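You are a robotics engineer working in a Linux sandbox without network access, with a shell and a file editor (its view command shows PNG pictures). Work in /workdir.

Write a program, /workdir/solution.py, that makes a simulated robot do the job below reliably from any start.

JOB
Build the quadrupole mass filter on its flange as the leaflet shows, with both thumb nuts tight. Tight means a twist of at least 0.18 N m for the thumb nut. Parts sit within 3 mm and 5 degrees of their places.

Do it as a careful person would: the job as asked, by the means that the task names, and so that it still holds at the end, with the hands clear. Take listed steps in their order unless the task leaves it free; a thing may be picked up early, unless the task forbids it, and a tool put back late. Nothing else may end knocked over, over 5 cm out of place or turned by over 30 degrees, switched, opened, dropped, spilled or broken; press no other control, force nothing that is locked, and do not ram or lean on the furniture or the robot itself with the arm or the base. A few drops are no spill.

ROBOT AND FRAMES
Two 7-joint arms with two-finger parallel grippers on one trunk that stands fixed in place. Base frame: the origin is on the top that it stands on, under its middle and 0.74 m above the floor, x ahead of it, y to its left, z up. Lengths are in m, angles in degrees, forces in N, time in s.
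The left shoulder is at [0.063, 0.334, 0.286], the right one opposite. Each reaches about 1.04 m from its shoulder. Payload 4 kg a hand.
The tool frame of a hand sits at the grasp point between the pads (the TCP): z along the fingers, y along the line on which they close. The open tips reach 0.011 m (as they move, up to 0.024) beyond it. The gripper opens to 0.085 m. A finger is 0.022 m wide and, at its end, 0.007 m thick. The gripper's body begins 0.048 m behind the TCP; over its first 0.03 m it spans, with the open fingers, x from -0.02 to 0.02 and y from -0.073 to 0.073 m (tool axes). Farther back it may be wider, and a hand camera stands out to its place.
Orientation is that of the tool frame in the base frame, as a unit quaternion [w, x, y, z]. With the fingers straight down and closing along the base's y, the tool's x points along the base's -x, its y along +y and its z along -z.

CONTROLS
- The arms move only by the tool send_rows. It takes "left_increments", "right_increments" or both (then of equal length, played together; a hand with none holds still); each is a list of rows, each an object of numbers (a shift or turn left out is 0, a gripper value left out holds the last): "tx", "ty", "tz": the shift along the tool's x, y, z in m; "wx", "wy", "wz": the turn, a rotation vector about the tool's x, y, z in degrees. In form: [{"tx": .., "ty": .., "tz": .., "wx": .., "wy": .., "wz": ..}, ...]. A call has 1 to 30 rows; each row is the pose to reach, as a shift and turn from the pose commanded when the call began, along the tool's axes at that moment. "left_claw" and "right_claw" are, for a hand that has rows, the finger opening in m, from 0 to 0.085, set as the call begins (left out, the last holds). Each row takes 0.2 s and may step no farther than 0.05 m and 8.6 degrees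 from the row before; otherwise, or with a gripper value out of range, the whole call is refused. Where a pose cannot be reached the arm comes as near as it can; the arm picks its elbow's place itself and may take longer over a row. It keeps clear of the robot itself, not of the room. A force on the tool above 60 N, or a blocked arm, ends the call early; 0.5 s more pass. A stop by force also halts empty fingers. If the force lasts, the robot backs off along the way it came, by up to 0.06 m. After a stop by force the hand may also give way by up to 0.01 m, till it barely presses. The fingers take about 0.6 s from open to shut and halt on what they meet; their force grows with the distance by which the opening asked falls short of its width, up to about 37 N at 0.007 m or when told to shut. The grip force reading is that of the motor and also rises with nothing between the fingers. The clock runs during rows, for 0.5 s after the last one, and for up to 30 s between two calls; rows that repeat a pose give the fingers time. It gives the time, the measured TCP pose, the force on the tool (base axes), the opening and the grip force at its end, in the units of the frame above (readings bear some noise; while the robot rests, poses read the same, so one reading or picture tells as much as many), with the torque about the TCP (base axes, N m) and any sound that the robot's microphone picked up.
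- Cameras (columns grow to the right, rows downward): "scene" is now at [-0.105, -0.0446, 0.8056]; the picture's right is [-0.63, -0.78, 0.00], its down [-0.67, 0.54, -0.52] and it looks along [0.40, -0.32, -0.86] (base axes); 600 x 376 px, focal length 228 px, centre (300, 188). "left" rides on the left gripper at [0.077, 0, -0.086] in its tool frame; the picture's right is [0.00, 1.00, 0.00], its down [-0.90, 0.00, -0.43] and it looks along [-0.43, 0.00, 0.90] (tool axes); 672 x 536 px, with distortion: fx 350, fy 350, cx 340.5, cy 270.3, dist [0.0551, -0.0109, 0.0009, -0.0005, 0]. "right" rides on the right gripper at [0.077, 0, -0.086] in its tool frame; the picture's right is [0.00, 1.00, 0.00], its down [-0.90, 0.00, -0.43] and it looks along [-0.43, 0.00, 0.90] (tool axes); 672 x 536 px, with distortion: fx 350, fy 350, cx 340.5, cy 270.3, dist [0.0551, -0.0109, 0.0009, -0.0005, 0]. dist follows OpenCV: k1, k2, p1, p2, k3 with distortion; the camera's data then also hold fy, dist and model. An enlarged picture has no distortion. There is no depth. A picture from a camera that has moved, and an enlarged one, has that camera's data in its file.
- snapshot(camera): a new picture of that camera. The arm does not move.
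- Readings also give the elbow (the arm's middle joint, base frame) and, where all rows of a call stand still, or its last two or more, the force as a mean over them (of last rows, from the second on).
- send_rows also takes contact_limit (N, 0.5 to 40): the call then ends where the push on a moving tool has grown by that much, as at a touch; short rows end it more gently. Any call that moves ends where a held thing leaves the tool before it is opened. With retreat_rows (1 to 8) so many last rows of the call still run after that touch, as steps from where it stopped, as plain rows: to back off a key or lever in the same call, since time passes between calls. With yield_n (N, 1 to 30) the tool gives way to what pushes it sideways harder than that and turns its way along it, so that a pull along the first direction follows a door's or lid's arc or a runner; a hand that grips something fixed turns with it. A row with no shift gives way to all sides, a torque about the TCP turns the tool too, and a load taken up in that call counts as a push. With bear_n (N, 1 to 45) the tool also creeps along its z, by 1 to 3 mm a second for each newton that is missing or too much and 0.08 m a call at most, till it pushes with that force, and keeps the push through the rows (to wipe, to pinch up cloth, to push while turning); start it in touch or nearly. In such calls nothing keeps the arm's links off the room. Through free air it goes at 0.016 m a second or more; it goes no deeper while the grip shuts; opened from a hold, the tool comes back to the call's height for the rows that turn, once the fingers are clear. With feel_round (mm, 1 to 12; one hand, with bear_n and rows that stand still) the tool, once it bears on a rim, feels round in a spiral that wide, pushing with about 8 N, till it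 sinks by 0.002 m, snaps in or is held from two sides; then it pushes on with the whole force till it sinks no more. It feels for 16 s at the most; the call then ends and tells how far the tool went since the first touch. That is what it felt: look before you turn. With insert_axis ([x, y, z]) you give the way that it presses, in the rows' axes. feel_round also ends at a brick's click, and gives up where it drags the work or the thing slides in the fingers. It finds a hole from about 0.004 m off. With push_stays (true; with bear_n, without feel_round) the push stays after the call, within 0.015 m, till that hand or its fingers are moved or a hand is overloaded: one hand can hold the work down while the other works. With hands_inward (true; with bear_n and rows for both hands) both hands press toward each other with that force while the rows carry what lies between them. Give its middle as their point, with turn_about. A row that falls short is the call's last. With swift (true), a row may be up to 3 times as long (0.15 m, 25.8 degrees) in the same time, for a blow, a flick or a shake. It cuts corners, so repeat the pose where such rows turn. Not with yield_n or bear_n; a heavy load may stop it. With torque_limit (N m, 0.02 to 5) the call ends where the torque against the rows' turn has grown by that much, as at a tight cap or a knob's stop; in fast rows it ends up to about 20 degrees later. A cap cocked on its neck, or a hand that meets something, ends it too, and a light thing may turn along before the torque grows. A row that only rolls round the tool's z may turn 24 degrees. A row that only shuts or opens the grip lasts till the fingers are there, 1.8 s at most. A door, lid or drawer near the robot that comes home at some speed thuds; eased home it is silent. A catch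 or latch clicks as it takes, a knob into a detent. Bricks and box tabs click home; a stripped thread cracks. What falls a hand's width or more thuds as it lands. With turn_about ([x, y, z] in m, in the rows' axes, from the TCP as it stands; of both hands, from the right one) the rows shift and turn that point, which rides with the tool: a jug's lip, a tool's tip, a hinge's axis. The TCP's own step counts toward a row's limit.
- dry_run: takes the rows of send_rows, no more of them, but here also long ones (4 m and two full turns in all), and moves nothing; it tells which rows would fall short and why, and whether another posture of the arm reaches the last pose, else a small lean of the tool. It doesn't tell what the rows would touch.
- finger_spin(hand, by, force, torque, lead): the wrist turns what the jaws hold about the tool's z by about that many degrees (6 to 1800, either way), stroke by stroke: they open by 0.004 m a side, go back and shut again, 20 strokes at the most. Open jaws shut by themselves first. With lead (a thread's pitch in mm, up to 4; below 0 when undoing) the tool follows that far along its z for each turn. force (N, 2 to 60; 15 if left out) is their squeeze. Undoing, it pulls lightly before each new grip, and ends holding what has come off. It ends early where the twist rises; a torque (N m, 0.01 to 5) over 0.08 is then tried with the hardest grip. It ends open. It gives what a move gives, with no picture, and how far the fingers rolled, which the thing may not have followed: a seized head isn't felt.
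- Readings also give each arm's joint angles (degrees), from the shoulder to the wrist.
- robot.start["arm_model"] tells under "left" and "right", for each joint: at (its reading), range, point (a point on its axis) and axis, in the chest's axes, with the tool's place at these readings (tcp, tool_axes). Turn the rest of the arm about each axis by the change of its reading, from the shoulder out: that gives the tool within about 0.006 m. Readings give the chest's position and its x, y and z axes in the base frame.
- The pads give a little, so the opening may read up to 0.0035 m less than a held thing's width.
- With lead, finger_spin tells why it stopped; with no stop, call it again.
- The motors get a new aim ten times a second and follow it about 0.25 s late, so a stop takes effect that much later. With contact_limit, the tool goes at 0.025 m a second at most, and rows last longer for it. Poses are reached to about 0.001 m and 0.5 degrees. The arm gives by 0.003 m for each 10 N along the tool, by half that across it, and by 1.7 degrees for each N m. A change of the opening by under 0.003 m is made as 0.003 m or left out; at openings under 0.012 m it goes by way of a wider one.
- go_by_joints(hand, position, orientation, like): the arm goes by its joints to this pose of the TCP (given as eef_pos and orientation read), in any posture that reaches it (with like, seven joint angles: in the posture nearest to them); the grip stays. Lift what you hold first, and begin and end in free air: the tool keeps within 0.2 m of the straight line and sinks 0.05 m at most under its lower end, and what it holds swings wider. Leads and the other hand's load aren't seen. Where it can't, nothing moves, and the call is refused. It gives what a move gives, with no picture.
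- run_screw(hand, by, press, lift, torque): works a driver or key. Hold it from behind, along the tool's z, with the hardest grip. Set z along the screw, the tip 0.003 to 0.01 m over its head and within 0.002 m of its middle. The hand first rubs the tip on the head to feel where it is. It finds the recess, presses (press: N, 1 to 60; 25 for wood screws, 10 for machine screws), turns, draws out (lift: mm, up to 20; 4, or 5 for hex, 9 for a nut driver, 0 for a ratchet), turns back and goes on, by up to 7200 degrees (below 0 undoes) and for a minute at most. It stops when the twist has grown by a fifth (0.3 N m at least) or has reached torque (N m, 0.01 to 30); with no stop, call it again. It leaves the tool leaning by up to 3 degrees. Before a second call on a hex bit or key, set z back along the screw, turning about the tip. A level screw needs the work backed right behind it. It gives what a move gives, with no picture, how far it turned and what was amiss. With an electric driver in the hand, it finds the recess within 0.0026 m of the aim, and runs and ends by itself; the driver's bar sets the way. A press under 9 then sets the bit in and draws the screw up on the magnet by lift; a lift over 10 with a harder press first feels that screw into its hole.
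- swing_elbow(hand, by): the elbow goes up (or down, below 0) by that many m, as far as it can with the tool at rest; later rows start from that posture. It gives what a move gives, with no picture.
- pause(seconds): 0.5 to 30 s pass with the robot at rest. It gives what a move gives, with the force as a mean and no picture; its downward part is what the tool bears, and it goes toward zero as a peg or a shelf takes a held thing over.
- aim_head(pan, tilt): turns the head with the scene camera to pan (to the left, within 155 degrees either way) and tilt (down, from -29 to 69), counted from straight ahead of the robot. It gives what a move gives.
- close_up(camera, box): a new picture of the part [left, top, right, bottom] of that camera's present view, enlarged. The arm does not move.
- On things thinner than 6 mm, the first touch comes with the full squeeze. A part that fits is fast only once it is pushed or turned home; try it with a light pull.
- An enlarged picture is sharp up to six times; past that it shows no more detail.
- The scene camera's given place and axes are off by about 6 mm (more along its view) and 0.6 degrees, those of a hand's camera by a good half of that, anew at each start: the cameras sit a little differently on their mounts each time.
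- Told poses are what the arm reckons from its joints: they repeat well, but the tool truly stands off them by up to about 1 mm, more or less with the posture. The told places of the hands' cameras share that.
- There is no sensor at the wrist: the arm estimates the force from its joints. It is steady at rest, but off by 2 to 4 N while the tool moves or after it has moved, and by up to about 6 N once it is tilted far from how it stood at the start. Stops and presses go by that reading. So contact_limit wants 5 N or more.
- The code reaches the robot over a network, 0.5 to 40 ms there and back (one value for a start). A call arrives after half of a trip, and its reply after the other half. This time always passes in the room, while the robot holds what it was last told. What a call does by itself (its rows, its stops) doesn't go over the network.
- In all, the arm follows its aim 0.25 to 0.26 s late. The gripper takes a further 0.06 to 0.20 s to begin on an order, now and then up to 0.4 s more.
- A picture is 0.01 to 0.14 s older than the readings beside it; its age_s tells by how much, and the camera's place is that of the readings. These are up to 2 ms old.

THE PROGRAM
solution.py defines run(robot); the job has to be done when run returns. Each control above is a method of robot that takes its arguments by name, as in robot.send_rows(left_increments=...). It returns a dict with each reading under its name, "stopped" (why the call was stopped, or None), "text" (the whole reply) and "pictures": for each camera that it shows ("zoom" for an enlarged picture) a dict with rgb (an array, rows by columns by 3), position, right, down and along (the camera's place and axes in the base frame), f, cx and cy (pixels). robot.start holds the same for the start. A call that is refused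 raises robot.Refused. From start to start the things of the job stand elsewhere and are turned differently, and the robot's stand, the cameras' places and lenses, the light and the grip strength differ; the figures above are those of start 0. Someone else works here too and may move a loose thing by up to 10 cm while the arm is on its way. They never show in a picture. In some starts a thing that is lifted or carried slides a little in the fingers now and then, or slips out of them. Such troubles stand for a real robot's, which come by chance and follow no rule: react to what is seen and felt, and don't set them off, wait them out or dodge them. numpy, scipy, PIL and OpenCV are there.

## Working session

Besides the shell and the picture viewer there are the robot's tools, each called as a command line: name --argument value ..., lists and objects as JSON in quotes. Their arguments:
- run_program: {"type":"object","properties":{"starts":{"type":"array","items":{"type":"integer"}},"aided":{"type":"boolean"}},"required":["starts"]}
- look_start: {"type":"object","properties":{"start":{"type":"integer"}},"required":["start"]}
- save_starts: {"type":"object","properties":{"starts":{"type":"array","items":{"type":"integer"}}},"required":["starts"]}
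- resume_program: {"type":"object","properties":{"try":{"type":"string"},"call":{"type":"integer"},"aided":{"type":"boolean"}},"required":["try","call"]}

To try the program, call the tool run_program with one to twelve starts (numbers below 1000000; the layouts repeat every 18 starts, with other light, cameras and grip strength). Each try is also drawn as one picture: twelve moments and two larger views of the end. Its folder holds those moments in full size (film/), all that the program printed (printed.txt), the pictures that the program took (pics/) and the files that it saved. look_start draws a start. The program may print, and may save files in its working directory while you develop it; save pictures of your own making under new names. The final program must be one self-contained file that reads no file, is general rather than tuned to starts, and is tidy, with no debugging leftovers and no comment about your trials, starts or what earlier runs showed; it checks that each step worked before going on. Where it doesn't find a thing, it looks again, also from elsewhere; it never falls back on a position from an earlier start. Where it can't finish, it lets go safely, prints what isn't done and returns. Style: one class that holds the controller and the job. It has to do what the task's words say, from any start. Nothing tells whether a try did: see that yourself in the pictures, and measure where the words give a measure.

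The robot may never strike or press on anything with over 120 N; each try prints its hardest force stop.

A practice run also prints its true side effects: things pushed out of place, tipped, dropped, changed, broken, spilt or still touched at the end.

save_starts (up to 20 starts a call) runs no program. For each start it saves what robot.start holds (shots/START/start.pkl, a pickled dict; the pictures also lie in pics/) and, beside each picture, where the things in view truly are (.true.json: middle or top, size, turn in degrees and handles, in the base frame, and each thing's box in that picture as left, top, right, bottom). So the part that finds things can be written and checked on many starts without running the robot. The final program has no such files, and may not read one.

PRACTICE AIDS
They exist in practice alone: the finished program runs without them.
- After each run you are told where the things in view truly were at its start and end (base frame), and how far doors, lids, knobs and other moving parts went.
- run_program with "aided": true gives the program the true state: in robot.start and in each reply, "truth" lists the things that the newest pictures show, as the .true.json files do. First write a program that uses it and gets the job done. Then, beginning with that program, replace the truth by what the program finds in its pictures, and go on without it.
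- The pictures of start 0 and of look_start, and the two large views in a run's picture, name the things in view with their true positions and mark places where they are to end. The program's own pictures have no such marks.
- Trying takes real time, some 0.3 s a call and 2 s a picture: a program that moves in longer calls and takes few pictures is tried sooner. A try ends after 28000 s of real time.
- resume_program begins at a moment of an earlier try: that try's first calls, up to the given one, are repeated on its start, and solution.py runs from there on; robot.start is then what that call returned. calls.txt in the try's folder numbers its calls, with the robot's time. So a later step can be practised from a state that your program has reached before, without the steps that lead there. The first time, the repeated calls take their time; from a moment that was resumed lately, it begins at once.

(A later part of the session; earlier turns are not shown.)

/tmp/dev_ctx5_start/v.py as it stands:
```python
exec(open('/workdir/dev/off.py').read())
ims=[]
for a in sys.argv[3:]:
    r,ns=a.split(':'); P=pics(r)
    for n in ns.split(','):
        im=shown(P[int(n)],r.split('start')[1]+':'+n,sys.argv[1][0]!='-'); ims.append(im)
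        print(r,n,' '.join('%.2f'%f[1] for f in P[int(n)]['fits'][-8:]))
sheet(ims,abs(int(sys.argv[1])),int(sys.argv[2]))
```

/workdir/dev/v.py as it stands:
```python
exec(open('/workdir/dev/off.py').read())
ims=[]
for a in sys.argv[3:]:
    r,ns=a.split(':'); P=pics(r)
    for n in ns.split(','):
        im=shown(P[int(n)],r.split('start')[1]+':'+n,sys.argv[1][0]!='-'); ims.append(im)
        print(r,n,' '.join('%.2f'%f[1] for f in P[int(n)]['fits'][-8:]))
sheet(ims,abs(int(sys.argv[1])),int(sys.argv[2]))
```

```bash
cd /workdir; cat dev/p5_job.py; cat dev/tail.py
```

```text
    # ---- The job ----

    def prepare(self):
        """Finds the flange and the boards, and calibrates the hands' cameras."""
        for hand in SHOULDER:
            self.park(hand)
        self.find_leaflet()
        for pan, tilt in ((-25, 60), (-40, 55), (0, 55), (-10, 68)):
            self.robot.aim_head(pan=pan, tilt=tilt)
            pictures, middle = self.overview(), np.array([0.42, -0.15, 0])
            for board in self.leads:
                self.leads[board] = [fit.pose[:3, 3] for fit in self.spot(pictures, board, middle, 0.6, 4)[:2]]
            for fit in self.spot(pictures, "flange", middle, 0.55, 4)[:2]:
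                self.flange = fit.pose
                if fit.support > 0.4 and all(self.calibrate(hand) or self.calibrate(hand) for hand in ("right", "left")):
                    return
            for hand in SHOULDER:
                self.park(hand)
        raise RuntimeError("the flange is not to be seen")

    def recover(self):
        """After a setback: puts down what is held, and draws the working hand clear."""
        for _ in range(3):
            with suppress(*self.setbacks):
                if self.held:
                    self.rise(self.held.hand)
                    self.set_down()
        for hand in SHOULDER:
            if hand not in self.parked and not self.held:
                self.rise(hand)

    def install(self, step):
        """Puts a part into its seat; each round begins with a look at how far that has come."""
        self.released = []
        for attempt in range(16):
            try:
                near = any(norm((place - self.flange[:3, 3])[:2]) < 0.09 for place in self.released)
                pose = self.inspect(step) if near else None
                height = None if pose is None else (inv(self.flange) @ pose)[2, 3]
                if pose is None:
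                    self.fetch(step, self.locate(step.kind, attempt))
                elif height < step.seat[2] + 1.8 * MM + 0.04 * PARTS[step.kind].height:
                    self.seated.append(step)
                    return
                elif step.kind == "nut" and height < THREAD_START + 2 * MM:
                    self.run_down(step, height)
                else:
                    self.free(step, pose)
            except self.setbacks as setback:
                print(f"Setback: {setback}.")
                self.recover()
        raise RuntimeError(f"the {step.kind} is not in its seat")

    def fetch(self, step, parts):
        """Brings one of the parts to its seat or, if that cannot be done, to where it can be taken better."""
        grasp = self.approach(parts, step, detour=5) if len(self.missed) < 2 else None
        if grasp is None:
            self.missed = []
            self.drag(max(parts, key=lambda one: one.merit))
            return
        self.take(grasp)
        if not self.move(grasp.hand, shifted(self.aim[grasp.hand], 36 * MM * UP), 0.008, contact_limit=15):
            raise RuntimeError(f"the {step.kind} does not come free")
        if grasp.direct:
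            self.carry_to_flange(step)
            self.lower(step, *self.enter(step))
        else:
            self.set_down()

    def free(self, step, pose):
        """Takes hold of a part that hangs above its seat, and works it down."""
        grasp = self.approach([SimpleNamespace(kind=step.kind, pose=pose, merit=0, looks=[])], step, np.inf)
        if grasp is None:
            self.missed = []
            raise RuntimeError(f"the {step.kind} hangs where it cannot be taken")
        self.take(grasp)
        held = inv(self.flange) @ self.aim[grasp.hand] @ self.held.pose
        spin = frame(axes=turn("z", azimuth(held[:3, 0])))
        options = self.placings(grasp.hand, step, grasp.hold)
        release = min(options, key=lambda option: norm(option[1] - spin))[2]
        any(self.ease_past(step, spin, max(held[2, 3], release + 6 * MM), attempt) for attempt in range(4))
        self.lower(step, spin, release)

    def straddle(self, step, height):
        """Sets open fingers round a nut on its stud, with room to turn; gives the hand."""
        model = PARTS["nut"]
        place = carry(self.flange, np.r_[step.seat[:2], height + model.height - 10 * MM + fingertip(model.width)])
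        tools = {hand: frame(place, down(azimuth(SHOULDER[hand] - place) + 60)) for hand in SHOULDER}
        for hand in sorted(tools, key=lambda hand: self.strain(hand, tools[hand]) + (hand in self.parked)):
            if self.travel(hand, shifted(tools[hand], 25 * MM * UP), [tools[hand]], model.width + 10 * MM):
                if self.move(hand, tools[hand], 0.004, contact_limit=8):
                    return hand
                break
        raise RuntimeError("the fingers do not get round the nut")

    def run_down(self, step, height):
        """Spins a nut down its thread until it meets the lens."""
        hand = self.straddle(step, height)
        lowest = self.aim[hand][2, 3] - (height - step.seat[2]) - MM
        for _ in range(6):
            self.now = self.robot.finger_spin(hand=hand, by=720, force=15, torque=0.25, lead=1.0)
            self.aim[hand] = self.tool(hand)
            if self.now["stopped"] or self.aim[hand][2, 3] < lowest:
                break
        self.rise(hand)
        self.unwind(hand)

    def wring(self, step):
        """Turns a seated nut on with the hardest grip, and tells whether it is tight.

        It is, once it bears twice the twist that is asked for, or stands still while its corners prise the fingers open.
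        """
        hand = self.straddle(step, step.seat[2])
        self.move(hand, self.aim[hand], opening=0)
        slack = self.robot.pause(seconds=0.5)[hand + "_wrist_torque"][2]
        twists, widths, tight = [0.0], [self.now[hand + "_gripper_width"]], False
        while not tight and len(twists) < 22 and self.move(hand, self.aim[hand] @ frame(axes=turn("z", 5))):
            twists.append(self.now[hand + "_wrist_torque"][2] - slack)
            widths.append(self.now[hand + "_gripper_width"])
            prised = widths[-1] > min(widths) + 0.6 * MM and np.ptp(twists) > TIGHT
            tight = prised or min(twists[-2:]) > 2.3 * TIGHT
        self.move(hand, self.aim[hand], opening=PARTS["nut"].width + 10 * MM)
        self.rise(hand)
        self.unwind(hand)
        return tight

    def tighten(self, step):
        for attempt in range(5):
            try:
                self.inspect(step)
                if attempt:
                    self.run_down(step, step.seat[2] + MM)
                if self.wring(step):
                    return
            except self.setbacks as setback:
                print(f"Setback: {setback}.")
                self.recover()
        raise RuntimeError("a thumb nut is not tight")

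    def build(self):
        try:
            self.prepare()
            self.locate("rod", 0)
            for step in STEPS:
                self.install(step)
            for step in STEPS[-2:]:
                self.tighten(step)
            print("The mass filter is built, and both thumb nuts are tight.")
        except self.setbacks as failure:
            missing = [step.kind for step in STEPS[len(self.seated):]] + ["tightening the nuts"]
            print(f"Not finished: {failure}. Still to do: {', '.join(missing)}.")
            self.recover()
        for hand in SHOULDER:
            with suppress(*self.setbacks):
                self.park(hand)


def run(robot):
    Builder(robot).build()


# ---- DEV HOOKS ----
import time as _t, pickle as _p, traceback as _tb
np.set_printoptions(precision=1, suppress=True, linewidth=200)
_TQ = []; _LOG = open("dev.txt", "w"); _N = [0]; _PICS = []
_NAME = {'entrance lens':'entrance lens','white pole collar':'white collar','pink pole collar':'pink collar','exit lens':'exit lens','pole rod':'rod','long sleeve':'sleeve','short spacer':'spacer','thumb nut':'nut'}
def _d(T): return 'None' if T is None else '%s y%.1f t%.1f' % (T[:3, 3] * 1e3, azimuth(T[:3, 0]), angle(T[:3, 2], UP))
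def _say(s, *a): print('%6.1f #%d' % (s.now['time'], _N[0]), *a, file=_LOG, flush=True)
def _err(s, kind, T):
    c = carry(T, UP * PARTS[kind].height / 2 + UP * .002 * (kind == 'exit lens')); tr = [t for t in getattr(s, 'truth', []) if _NAME.get(t['name']) == kind]
    if not tr: return ''
    t = min(tr, key=lambda t: norm(c - t['centre'])); return 'ERR %s tt%s' % ((c - t['centre']) * 1e3, t.get('tilt'))
def _hook(name, after):
    f = getattr(Builder, name)
    def g(s, *a, **k):
        t = _t.process_time()
        try: r = f(s, *a, **k)
        except Exception as e:
            if not getattr(e, 'told', 0): _say(s, 'RAISE in', name, repr(e)); e.told = 1
            raise
        m = after(s, r, *a, **k)
        if m: _say(s, name, m, '(%.1fs)' % (_t.process_time() - t))
        return r
    setattr(Builder, name, g)
def _look(s, r, hand, *a, **k):
    r.number = len(_PICS); _PICS.append(dict(jpg=cv2.imencode('.jpg', np.ascontiguousarray(r.rgb[..., ::-1]), [1, 93])[1], pose=r.pose, f=r.f, centre=r.centre, margin=cv2.imencode('.png', (r.margin > 0).astype('u1'))[1], tool=s.tool(hand), hand=hand, fits=[], time=s.now['time'], call=_N[0], truth=getattr(s, 'truth', None),
        state=dict(leaflet=s.leaflet, flange=s.flange, boards=dict(s.boards), seated=len(s.seated), astray=dict(s.astray), held=s.held and SimpleNamespace(**vars(s.held)), loose=[SimpleNamespace(kind=o.kind, pose=o.pose, merit=o.merit, support=o.support, looks=[]) for o in s.loose], mounts=dict(s.mounts), lenses={h: dict(pose=l.pose, f=l.f, centre=l.centre) for h, l in s.lenses.items()})))
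    s.last = []
def _fit(s, r, pictures, edges, *a, **k):
  for picture in pictures:
    if hasattr(picture, 'number'): _PICS[picture.number]['fits'].append((s.project(picture, s.visible_edges(edges, r.pose, picture.pose[:3, 3])[0]).astype('f2'), r.support, r.pose)); s.last.append(r.support)
def _sup(s): return 'pic%d sup %s' % (len(_PICS) - 1, ' '.join('%.2f' % v for v in getattr(s, 'last', [])[-6:]))
_hook('look', _look); _hook('fit', _fit)
_hook('play', lambda s, r, h, poses, *a, **k: None if r else 'MISS %s %s off %s F %s J %s' % (h, (s.now['stopped'] or '')[:50], (s.tool(h)[:3, 3] - poses[-1][:3, 3]) * 1e3, s.now[h + '_ft_force'], s.now[h + '_joint angles']))
_hook('in_reach', lambda s, r, h, stops: None if r else 'NO %s %s' % (h, _d(stops[-1])))
_hook('solve_mount', lambda s, r, *a: None) if 0 else None
_hook('calibrate', lambda s, r, h: '%s %s mount %s %s flange %s' % (h, r, s.mounts[h][:3, 3] * 1e3, np.degrees(rotation_vector(s.mounts[h][:3, :3])), _d(s.flange)))
_hook('find_leaflet', lambda s, r: str([(l[:3] * 1e3, azimuth(l[3:6])) for l in s.leaflet]))
_hook('prepare', lambda s, r: str({k: [(v * 1e3).astype(int).tolist() for v in l] for k, l in s.leads.items()}))
_hook('survey', lambda s, r, place, *a: 'pic%d at %s boards %s: ' % (len(_PICS) - 1, place * 1e3, [k[0] for k in s.boards]) + '; '.join('%s %s t%.0f s%.2f' % (o.kind[:4], (middle_of(o.kind, o.pose) * 1e3).astype(int), angle(o.pose[:3, 2], UP), o.support) for o in s.loose if o.kind == STEPS[len(s.seated)].kind) + ' TRUE ' + ' '.join('%s t%s' % ((np.array(t['centre']) * 1e3).astype(int), t['tilt']) for t in getattr(s, 'truth', []) if _NAME.get(t['name']) == STEPS[len(s.seated)].kind))
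_hook('approach', lambda s, g, *a, **k: 'NO WAY' if g is None else ('' if g.direct else 'DETOUR ') + '%s %s %s lean %.0f hold %s open %.0f %s %s' % (g.hand, g.part.kind, _d(g.part.pose), angle(g.hold[:3, 2], -UP) * np.sign(-g.hold[0, 2] + 1e-9), carry(g.hold, UP * fingertip(PARTS[g.part.kind].width)) * 1e3, g.opening * 1e3, _sup(s), _err(s, g.part.kind, g.part.pose)))
_hook('examine', lambda s, r, q: 'pic%d %s -> ' % (len(_PICS) - 1, middle_of(q.kind, q.pose) * 1e3) + ''.join('%s az%.0f t%.1f s%.2f %s' % (middle_of(o.kind, o.pose) * 1e3, azimuth(o.pose[:3, 2]), angle(o.pose[:3, 2], UP), o.support, _err(s, o.kind, o.pose)) for o in s.loose[-1:] if o.looks and o.looks[1].number == len(_PICS) - 1))
_hook('drag', lambda s, r, o: '%s -> %s' % (middle_of(o.kind, o.pose) * 1e3, s.astray[o.kind] * 1e3))
_hook('take', lambda s, r, g: 'w %.1f' % (s.now[g.hand + '_gripper_width'] * 1e3))
_hook('measure_flange', lambda s, r, h: '%s %s %s' % (r, _d(s.flange), _sup(s)))
_hook('check_grip', lambda s, r, h: '%s in flange %s %s' % (_sup(s), _d(inv(s.flange) @ s.tool(h) @ s.held.pose), _err(s, s.held.kind, s.tool(h) @ s.held.pose)))
_hook('enter', lambda s, r, st: 'spin %.0f release %.1f' % (azimuth(r[0][:3, 0]), r[1] * 1e3))
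_lg = Builder.let_go
def _let(s): _say(s, 'let_go at %.1f F %s' % (s.held_height() * 1e3, s.now[s.held.hand + '_ft_force'])); return _lg(s)
Builder.let_go = _let
_hook('inspect', lambda s, r, st: '%s %s %s %s' % (st.kind, _d(None if r is None else inv(s.flange) @ r), _sup(s), '' if r is None else _err(s, st.kind, r)))
for _n in ('install', 'free', 'run_down', 'tighten'): _hook(_n, lambda s, r, st, *a: 'DONE ' + st.kind)
_hook('set_down', lambda s, r: str({k: v * 1e3 for k, v in s.astray.items()}))
for _n in ('recover', 'carry_to_flange', 'locate', 'travel', 'park'): _hook(_n, lambda s, r, *a, **k: None)
def _wr(s, r, st):
    m = '%s %s' % (r, ' '.join(_TQ)); _TQ.clear(); return m
_hook('wring', _wr)
class _Spy:
    def __init__(s, r): s.r = r; s.start = r.start; s.Refused = r.Refused
    def __getattr__(s, n):
        def g(**k):
            r = getattr(s.r, n)(**k); _N[0] += 1
            if 'truth' in r and n == 'close_up': s.b.truth = r['truth']
            if n == 'finger_spin': _say(s.b, 'spin', r['stopped'], r[k['hand'] + '_eef_pos'], r[k['hand'] + '_wrist_torque'])
            if r.get('sound') or 'thud' in r.get('text', '') or 'crack' in r.get('text', ''): _say(s.b, 'SOUND', [l for l in r['text'].split('\n') if 'thud' in l or 'sound' in l or 'crack' in l])
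            if len(s.b.seated) == 14 and n in ('send_rows', 'pause'): _TQ.extend('%.2f/%.1f' % (r[h + '_wrist_torque'][2], r[h + '_gripper_width'] * 1e3) for h in SHOULDER if r[h + '_gripper_width'] < .027)
            return r
        return g
def run(robot):
    spy = _Spy(robot); b = spy.b = Builder(spy)
    try: b.build()
    except Exception: _tb.print_exc(file=_LOG); print(_tb.format_exc()[-600:])
    finally: _p.dump(_PICS, open('pics.pkl', 'wb')); _say(b, 'END cpu %.0f' % _t.process_time()); _LOG.close()
```

```bash
cd /workdir; sed -n 105,175p dev/p3_look.py; cat dev/chaos.py
```

```text
    def measure_flange(self, hand):
        """Renews the flange's pose; False if it has to be looked at again."""
        hidden = placed(SOLIDS[self.held.kind], self.tool(hand) @ self.held.pose) if self.held else NOTHING
        points = carry(self.flange, FLANGE[:, :3] * MM)
        fit = self.fit_flange(self.look(hand, points, 8 * MM, hidden), self.flange)
        if fit.support > 0.5:
            self.flange = fit.pose
            return True
        self.find_flange(self.look(hand, points, 0.12, hidden))
        return False

    def calibrate(self, hand):
        """Learns how a hand's camera sits on its mount, from views of the flange."""
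        sightings = []
        for bearing, roll in ((180, 0), (90, 100), (0, 0), (-90, -100), (135, -50), (-135, 50)):
            middle = carry(self.flange, 0.02 * UP)
            if len(sightings) == 4 or not self.watch(middle, 0.29, [(bearing, t, roll) for t in (20, 12, 4, -4)], [hand]):
                continue
            if not sightings and not self.find_flange(self.look(hand, middle, 0.12), slack=10):
                return False
            picture = self.look(hand, carry(self.flange, FLANGE[:, :3] * MM), 12 * MM)
            fit = self.fit_flange(picture, self.flange, slack=10)
            fit = self.fit([picture], FLANGE, fit.pose, (1.5, 1.5, 4), (0.7, 0.7, 1.5))
            if fit.support > 0.55:
                sightings.append((picture.pose, inv(picture.pose) @ fit.pose))
        if len(sightings) < 3:
            return False
        mount, flange, misfit = self.solve_mount(sightings, self.flange)
        if misfit < 10:
            self.mounts[hand], self.flange = self.mounts[hand] @ mount, flange
        return misfit < 10

    def has_colour(self, picture, kind, pose):
        model = PARTS[kind]
        pose = flipped(kind, pose) if pose[2, 2] < 0 else pose
        if not model.round:
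            points = np.array(list(product((-0.04, -0.022, 0.022, 0.04), (-0.013, 0.013), [model.height])))
        elif pose[2, 2] > 0.7:
            points = circle({"rod": 3, "nut": 9}.get(kind, 5.3), model.height / MM)[:, :3] * MM
        else:
            points = np.outer(np.linspace(0.1, 0.9, 15), model.height * UP)
        at = self.project(picture, carry(pose, points))[None].astype(np.float32)
        shown = self.margins(picture, at) > 1
        if shown.mean() < 0.3:
            return False
        red, green, blue = np.median(cv2.remap(picture.rgb, at, None, cv2.INTER_LINEAR)[shown], axis=0) + 5.0
        colour = np.log(red / green), np.log(red / blue), max(red, green, blue) / picture.white
        return np.all((model.colour[:, 0] < colour) & (colour < model.colour[:, 1]))

    def drop(self, kind, pose):
        """How far a part is above the nearest of the tops under its middle or, if it leans, under its lower end."""
        model, middle, fixtures = PARTS[kind], middle_of(kind, pose), self.fixtures()
        steep = abs(pose[2, 2])
        foot = middle - pose[:3, 2] * np.sign(pose[2, 2]) * model.height / 2 * (steep > 0.06)
        under = gaps([frame(foot * (1, 1, 0))], solid(0, 200)[None], fixtures)[0] < 0
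        tops = list(fixtures[under, 2] + fixtures[under, 14]) or [0.0]
        lowest = middle[2] - (model.height * steep + model.width * norm(pose[:2, 2]) * (steep < 0.99)) / 2
        return min((lowest - top for top in tops), key=abs)

    def grounded(self, picture, kind, pose, within):
        """A part slid along the line of sight onto the top that is under it, if that is near enough."""
        drop, sight = self.drop(kind, pose), middle_of(kind, pose) - picture.pose[:3, 3]
        return shifted(pose, -sight * drop / sight[2]) if -4 * within < drop < within else pose

    def rests(self, kind, place):
        """How a part may rest near a place: its pose over the origin, and how to search for it so."""
        model = PARTS[kind]
        floors, half = [8 * MM if model.round else 14 * MM], model.width / 2
        if kind in self.astray and norm((place - self.flange[:3, 3])[:2]) < 0.15:
            floors += [s.seat[2] + PARTS[s.kind].height for s in self.seated if not PARTS[s.kind].round][-1:]


# ---- CHAOS: deliberate drops ----
import os as _os
_P = {'entrance lens': .4, 'white collar': .7, 'sleeve': .6, 'pink collar': .5, 'rod': .4, 'spacer': .7, 'exit lens': .7, 'nut': .8}
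_R = np.random.default_rng(); _C = {'n': None, 'step': -1}
_take, _play, _insp, _ease = Builder.take, Builder.play, Builder.inspect, Builder.ease_past
def _take2(s, g):
    _take(s, g); _C['n'] = None
    if _C['step'] != len(s.seated):
        _C['step'] = len(s.seated)
        if _R.random() < _P[g.part.kind]: _C['n'] = int(_R.integers(8, 26))
def _play2(s, hand, poses, opening=None, **k):
    if not s.held or _C['n'] is None or hand != s.held.hand: return _play(s, hand, poses, opening, **k)
    if _C['n'] >= len(poses): _C['n'] -= len(poses); return _play(s, hand, poses, opening, **k)
    n, _C['n'] = _C['n'], None
    if n: _play(s, hand, poses[:n], opening, **k)
    _say(s, 'CHAOS drop', s.held.kind, _d(s.tool(hand) @ s.held.pose))
    _play(s, hand, poses[n:n + 1], PARTS[s.held.kind].width + .006)
    return _play(s, hand, [s.aim[hand]] * 2, 0)
def _ease2(s, *a): _C['n'] = None; return _ease(s, *a)
def _insp2(s, st):
    r = _insp(s, st)
    if r is not None and st.kind == 'nut' and r[2, 3] < THREAD_START + .002: return s.flange @ frame(st.seat)
    return r
Builder.take, Builder.play, Builder.inspect, Builder.ease_past = _take2, _play2, _insp2, _ease2
Builder.tighten = lambda s, st: None
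_loc = Builder.locate
def _loc2(s, kind, attempt):
    if attempt >= 7: raise SystemError('enough')
    return _loc(s, kind, attempt)
Builder.locate = _loc2
```

```bash
cd /workdir; ls runs | tail -20; grep -v 'in_reach\|measure_fl' runs/028_start33/dev.txt | grep -n -B12 -A14 'RAISE' | cut -c1-230 | head -90
```

```text
026_start8
026_start9
027_start12
028_start30
028_start31
028_start32
028_start33
028_start34
028_start35
028_start36
028_start37
028_start38
028_start39
028_start40
028_start41
029_start40
030_start40
031_start40
032_start40
033_start41
89- 399.7 #312 check_grip pic77 sup 0.92 0.92 in flange [ -8.8  -7.3 129.1] y-179.9 t0.6 ERR [-0.  -0.3  0.4] tt1 (0.2s)
90- 403.3 #315 check_grip pic78 sup 0.87 0.87 in flange [ -8.1  -7.7 113.2] y-180.0 t0.2 ERR [-0.7 -0.5  0.6] tt0 (0.2s)
91- 403.3 #315 enter spin 180 release 48.0 (0.5s)
92- 407.6 #316 let_go at 47.9 F [-1.5, 4.5, -1.7]
93- 412.0 #322 inspect rod [-7.3 -7.7 30.8] y0.0 t0.0 pic80 sup 0.13 0.13 0.10 0.20 0.14 0.10 ERR [-0.6  0.2  0.3] tt0 (1.6s)
94- 412.0 #322 install DONE rod (4.6s)
95- 416.1 #325 survey pic81 at [ 650.3 -188.1    0.4] boards ['p', 'l']: spac [ 633 -205   15] t0 s0.66; spac [ 646 -256   15] t0 s0.69 TRUE [ 647 -257   16] t0 [ 633 -205   16] t0 (1.6s)
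96- 419.9 #328 approach right spacer [ 646.2 -256.9    7.8] y0.0 t0.1 lean 0 hold [0. 0. 4.] open 26 pic82 sup 0.87 ERR [-0.8  0.1 -0.7] tt0 (0.5s)
97- 424.2 #331 take w 13.5 (0.0s)
98- 430.7 #338 check_grip pic84 sup 0.85 0.85 in flange [-34.4   0.2 164.1] y-165.2 t0.3 ERR [-0.6  0.2  0. ] tt0 (0.2s)
99- 434.3 #341 check_grip pic85 sup 0.83 0.85 0.84 in flange [-33.9   0.3 147.8] y-165.2 t0.3 ERR [-0.1  0.1  0.7] tt0 (0.3s)
100- 434.3 #341 enter spin -165 release 120.0 (0.5s)
101: 438.2 #345 RAISE in check_grip RuntimeError('the spacer cannot be made out between the fingers')
102- 441.1 #347 check_grip pic88 sup 0.90 0.90 in flange [-33.8  -0.  169.5] y-164.9 t0.1 ERR [ 0.  -0.1  0.4] tt0 (0.2s)
103- 446.3 #350 play MISS right stopped in row 9 (right hand): the force on the to off [ 0.  -0.6  2.3] F [-1.1, 1.0, -0.8] J [-2.8, 39.1, -7.6, 112.9, 9.8, 28.7, -12.0] (0.0s)
104- 446.3 #350 let_go at -0.1 F [-1.1, 1.0, -0.8]
105- 448.3 #352 set_down {'spacer': array([ 469.8, -310.7,    7.8])} (0.3s)
106- 451.9 #356 survey pic89 at [ 469.8 -310.7    7.8] boards ['p', 'l']: spac [ 633 -205   15] t0 s0.66; spac [ 470 -310    7] t1 s0.69 TRUE [ 470 -310    8] t0 [ 633 -205   16] t0 (4.2s)
107- 459.3 #359 approach right spacer [ 469.7 -310.5    0. ] y-0.0 t1.3 lean 0 hold [0. 0. 4.] open 26 pic90 sup 0.91 ERR [-0.4 -0.5 -0.5] tt0 (0.4s)
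108- 463.4 #362 take w 14.0 (0.0s)
109- 468.9 #369 check_grip pic92 sup 0.86 0.93 0.92 in flange [-34.   -0.4 163.3] y-164.9 t0.9 ERR [-0.3 -0.4  0.3] tt1 (0.2s)
110- 472.5 #372 check_grip pic93 sup 0.87 0.90 0.91 in flange [-33.9   0.3 146.9] y-164.9 t0.3 ERR [-0.4 -0.7 -0.1] tt0 (0.2s)
111- 472.5 #372 enter spin -165 release 120.0 (0.5s)
112- 475.9 #375 check_grip pic94 sup 0.69 0.47 in flange [-34.    0.1 129.1] y-165.0 t0.2 ERR [-0.4  0.   0.1] tt0 (0.2s)
113- 477.4 #376 let_go at 120.3 F [0.6, 1.9, -2.7]
114- 482.6 #382 inspect spacer [-33.9   0.2 118.9] y-0.0 t0.0 pic96 sup 0.06 0.08 0.09 0.05 0.11 0.09 ERR [-0.1  0.1 -0.2] tt0 (1.3s)
115- 482.6 #382 install DONE spacer (12.1s)
```

```bash
cd /workdir; python3 dev/v.py 4 480 028_start33:85,86,87,94; grep -v 'measure_fl' runs/028_start34/dev.txt | grep -n -B22 -A8 'RAISE' | cut -c1-230 | head -70
```

```text
028_start33 85 0.83 0.85 0.84
028_start33 86 0.34 0.64 0.25
028_start33 87 0.30 0.32 0.29 0.30 0.32 0.32 0.36 0.28
028_start33 94 0.69 0.47
35- 179.7 #127 take w 13.6 (0.0s)
36- 186.2 #134 check_grip pic30 sup 0.75 0.87 0.87 in flange [-32.6   0.2 164.7] y-149.8 t0.2 ERR [-0.5 -0.3 -0. ] tt0 (0.4s)
37- 189.8 #137 check_grip pic31 sup 0.82 0.82 in flange [-33.2  -0.1 146.7] y-149.7 t0.2 ERR [-0.1  0.4  0. ] tt0 (0.3s)
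38- 189.8 #137 enter spin -150 release 44.0 (0.7s)
39- 193.5 #140 check_grip pic32 sup 0.89 0.89 in flange [-33.7  -0.2 129.1] y-150.2 t0.3 ERR [-0.4  0.2  0.3] tt0 (0.3s)
40- 199.4 #142 let_go at 43.8 F [-1.2, 1.4, 1.2]
41- 205.3 #148 inspect sleeve [-34.1   0.2  43. ] y-0.0 t0.0 pic34 sup 0.24 0.23 0.17 0.23 0.23 0.29 ERR [-1.   0.7  0.3] tt0 (2.6s)
42- 205.3 #148 install DONE sleeve (7.0s)
43- 210.5 #151 survey pic35 at [ 650.2 -191.5   -1. ] boards ['p', 'l']: slee [ 716 -191   39] t2 s0.59 TRUE [ 346 -190   75] t0 [ 717 -191   40] t0 (2.4s)
44- 214.9 #154 approach right sleeve [ 716.4 -190.4    7.7] y0.0 t0.2 lean 0 hold [ 0.  0. 50.] open 26 pic36 sup 0.81 ERR [-0.5  0.5 -0.3] tt0 (0.3s)
45- 219.0 #157 take w 13.6 (0.0s)
46- 224.9 #164 check_grip pic38 sup 0.82 0.85 0.84 in flange [ 34.3  -0.6 162.1] y-150.0 t0.3 ERR [-0.8  0.3 -0.7] tt0 (0.3s)
47- 228.7 #167 check_grip pic39 sup 0.78 0.78 in flange [ 34.1  -0.3 146.9] y-150.0 t0.3 ERR [-1.1  0.6  0.1] tt0 (0.3s)
48- 228.7 #167 enter spin -150 release 44.0 (0.6s)
49- 232.4 #170 check_grip pic40 sup 0.84 0.83 in flange [ 34.4  -0.1 128.8] y-150.0 t0.2 ERR [-0.5 -0.3  0. ] tt0 (0.3s)
50- 238.3 #172 let_go at 44.3 F [1.0, -3.8, 2.9]
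51- 244.4 #178 inspect sleeve [33.8  0.1 43.2] y0.0 t0.0 pic42 sup 0.19 0.26 0.25 0.26 0.31 0.25 ERR [-0.7  0.6  0.3] tt0 (2.5s)
52- 244.4 #178 install DONE sleeve (6.5s)
53- 250.8 #181 survey pic43 at [ 100.6 -166.3   -0.4] boards ['p', 'l']: pink [ 157 -124   22] t1 s0.84 TRUE [ 159 -125   22] t0 (2.3s)
54- 260.9 #186 approach left pink collar [ 158.5 -124.2   16.3] y4.4 t0.1 lean 0 hold [0. 0. 2.] open 52 pic44 sup 0.90 ERR [-0.5  0.8  0.3] tt0 (0.2s)
55- 265.3 #189 take w 39.9 (0.0s)
56- 266.7 #190 let_go at 41.9 F [-0.2, 0.0, -0.3]
57: 267.6 #191 RAISE in play RuntimeError('the pink collar slipped out of the fingers')
58- 274.1 #196 survey pic45 at [ 158.1 -123.    48.4] boards ['p', 'l']: pink [ 157 -122   22] t6 s0.58 TRUE [ 158 -123   22] t0 (3.2s)
59- 280.3 #199 examine pic46 [ 157.2 -122.7   23. ] -> [ 157.6 -123.    22. ] az24 t0.2 s0.54 ERR [-0.4 -0.  -0. ] tt0 (0.5s)
60- 284.1 #202 approach left pink collar [ 158.  -122.6   16.1] y4.8 t0.1 lean 0 hold [0. 0. 2.] open 52 pic47 sup 0.54 0.54 0.54 0.11 0.11 0.11 ERR [-0.   0.4  0.1] tt0 (0.6s)
61- 288.6 #205 take w 39.9 (0.0s)
62- 294.2 #212 check_grip pic49 sup 0.86 0.86 in flange [ -1.1  -0.4 163.1] y179.9 t0.5 ERR [-0.7  1.1  0.2] tt1 (0.2s)
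63- 297.8 #215 check_grip pic50 sup 0.87 0.87 in flange [ -0.6  -0.9 147. ] y179.9 t0.1 ERR [-0.2  0.6  0.1] tt0 (0.2s)
64- 297.8 #215 enter spin 180 release 108.0 (0.5s)
65- 301.5 #218 check_grip pic51 sup 0.78 0.78 in flange [ -0.    0.1 128.9] y-179.8 t0.3 ERR [-0.7  0.5  0. ] tt0 (0.2s)
--
79- 353.1 #260 approach right rod [ 626.8 -136.     7.7] y0.0 t0.4 lean 0 hold [ 0.  0. 91.] open 24 pic62 sup 0.86 ERR [-0.9  1.  -0.3] tt0 (0.3s)
80- 357.1 #263 take w 11.9 (0.0s)
81- 363.8 #270 check_grip pic64 sup 0.82 0.69 in flange [  8.5  -6.8 128.6] y-149.8 t0.3 ERR [-1.   0.4 -0.2] tt0 (0.1s)
82- 367.3 #273 check_grip pic65 sup 0.86 0.86 in flange [  7.7  -8.2 113. ] y-150.2 t0.1 ERR [-0.8  0.4  0.1] tt0 (0.1s)
83- 367.3 #273 enter spin -150 release 48.0 (0.2s)
84- 371.5 #274 let_go at 47.9 F [0.2, 1.7, 0.7]
85- 376.5 #280 inspect rod [ 7.9 -8.1 30.8] y-0.0 t0.0 pic67 sup 0.09 0.11 0.10 0.22 0.17 0.33 ERR [-0.8  0.4 -0.2] tt0 (0.8s)
86- 376.5 #280 install DONE rod (2.5s)
87- 379.8 #283 survey pic68 at [ 650.4 -191.1   -0.3] boards ['p', 'l']: rod [ 583 -137   57] t1 s0.56; rod [ 715 -135   57] t0 s0.50 TRUE [ 584 -137   58] t0 [ 388 -198   81] t0 [ 372 -182   81] t0 [ 716 -135   58] t0 (1.0s)
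88- 382.5 #286 approach right rod [ 583.3 -137.     7.5] y-0.0 t0.3 lean 0 hold [ 0.  0. 91.] open 24 pic69 sup 0.89 ERR [-0.5 -0.  -0.5] tt0 (0.2s)
89- 386.7 #289 take w 11.9 (0.0s)
90- 393.2 #296 check_grip pic71 sup 0.86 0.70 in flange [  8.3   7.7 128.9] y-179.8 t0.3 ERR [-1.2  0.4  0.1] tt0 (0.2s)
91- 396.6 #299 check_grip pic72 sup 0.85 0.83 in flange [  8.5   8.3 112.5] y179.8 t0.3 ERR [-1.   0.  -0.3] tt0 (0.2s)
92- 396.6 #299 enter spin 180 release 48.0 (0.4s)
93- 400.9 #300 let_go at 48.2 F [-2.3, 1.6, 2.6]
94- 405.0 #306 inspect rod [ 7.8  7.8 30.6] y-0.0 t0.0 pic74 sup 0.14 0.20 0.20 0.18 0.20 0.17 ERR [-1.   0.4 -0.3] tt0 (1.6s)
95- 405.0 #306 install DONE rod (3.7s)
96- 409.2 #309 survey pic75 at [ 650.2 -191.6   -0.5] boards ['p', 'l']: rod [ 715 -134   57] t0 s0.47 TRUE [ 388 -182   81] t0 [ 388 -198   81] t0 [ 372 -182   81] t0 [ 716 -135   58] t0 (1.8s)
97- 413.1 #312 approach right rod [ 716.2 -134.5    7.5] y-0.0 t0.3 lean 12 hold [ 0.  0. 91.] open 24 pic76 sup 0.96 ERR [ 0.   0.3 -0.5] tt0 (0.7s)
98- 417.2 #315 take w 11.9 (0.0s)
99- 419.4 #318 SOUND ['heard: thud']
100- 421.6 #318 let_go at 157.7 F [0.8, -1.0, -1.0]
101: 422.7 #319 RAISE in play RuntimeError('the rod slipped out of the fingers')
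102- 427.8 #323 survey pic77 at [ 495.3 -188.2  207.6] boards ['p', 'l']: rod [ 507 -168    6] t90 s0.93 TRUE [ 388 -182   81] t0 [ 388 -198   81] t0 [ 372 -182   81] t0 [ 509 -168    6] t90 (5.1s)
103- 435.8 #326 examine pic78 [ 507.7 -168.1    6. ] -> [ 507.6 -168.2    6.3] az-5 t90.3 s0.82 ERR [-1.4 -0.2  0.3] tt90 (1.0s)
104- 450.1 #329 approach right rod [ 457.8 -163.7    6.5] y-5.1 t90.3 lean 60 hold [ 2.  0. 68.] open 24 pic79 sup 0.47 0.47 0.47 ERR [-1.4 -0.2  0.3] tt90 (11.5s)
105- 454.4 #332 take w 11.5 (0.0s)
106- 456.6 #334 in_reach NO right [ 372.3 -246.8  321.9] y-35.5 t165.8 (0.0s)
107- 456.6 #335 in_reach NO right [ 372.3 -246.8  321.9] y-35.5 t165.8 (0.0s)
108- 456.6 #336 in_reach NO right [ 331.2 -157.   321.9] y84.7 t165.8 (0.0s)
109- 456.6 #337 in_reach NO right [ 331.2 -157.   321.9] y84.7 t165.8 (0.0s)
--
114- 456.6 #342 in_reach NO right [ 291.2 -303.3  286.3] y19.4 t150.1 (0.0s)
115- 456.6 #343 in_reach NO right [ 291.2 -303.3  286.3] y19.4 t150.1 (0.0s)
116- 456.6 #344 in_reach NO right [ 359.5 -119.8  318.3] y25.2 t163.6 (0.0s)
117- 456.6 #345 in_reach NO right [ 359.5 -119.8  318.3] y25.2 t163.6 (0.0s)
118- 456.6 #346 in_reach NO right [ 331.2 -157.   321.9] y84.7 t165.8 (0.0s)
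119- 456.6 #347 in_reach NO right [ 331.2 -157.   321.9] y84.7 t165.8 (0.0s)
```

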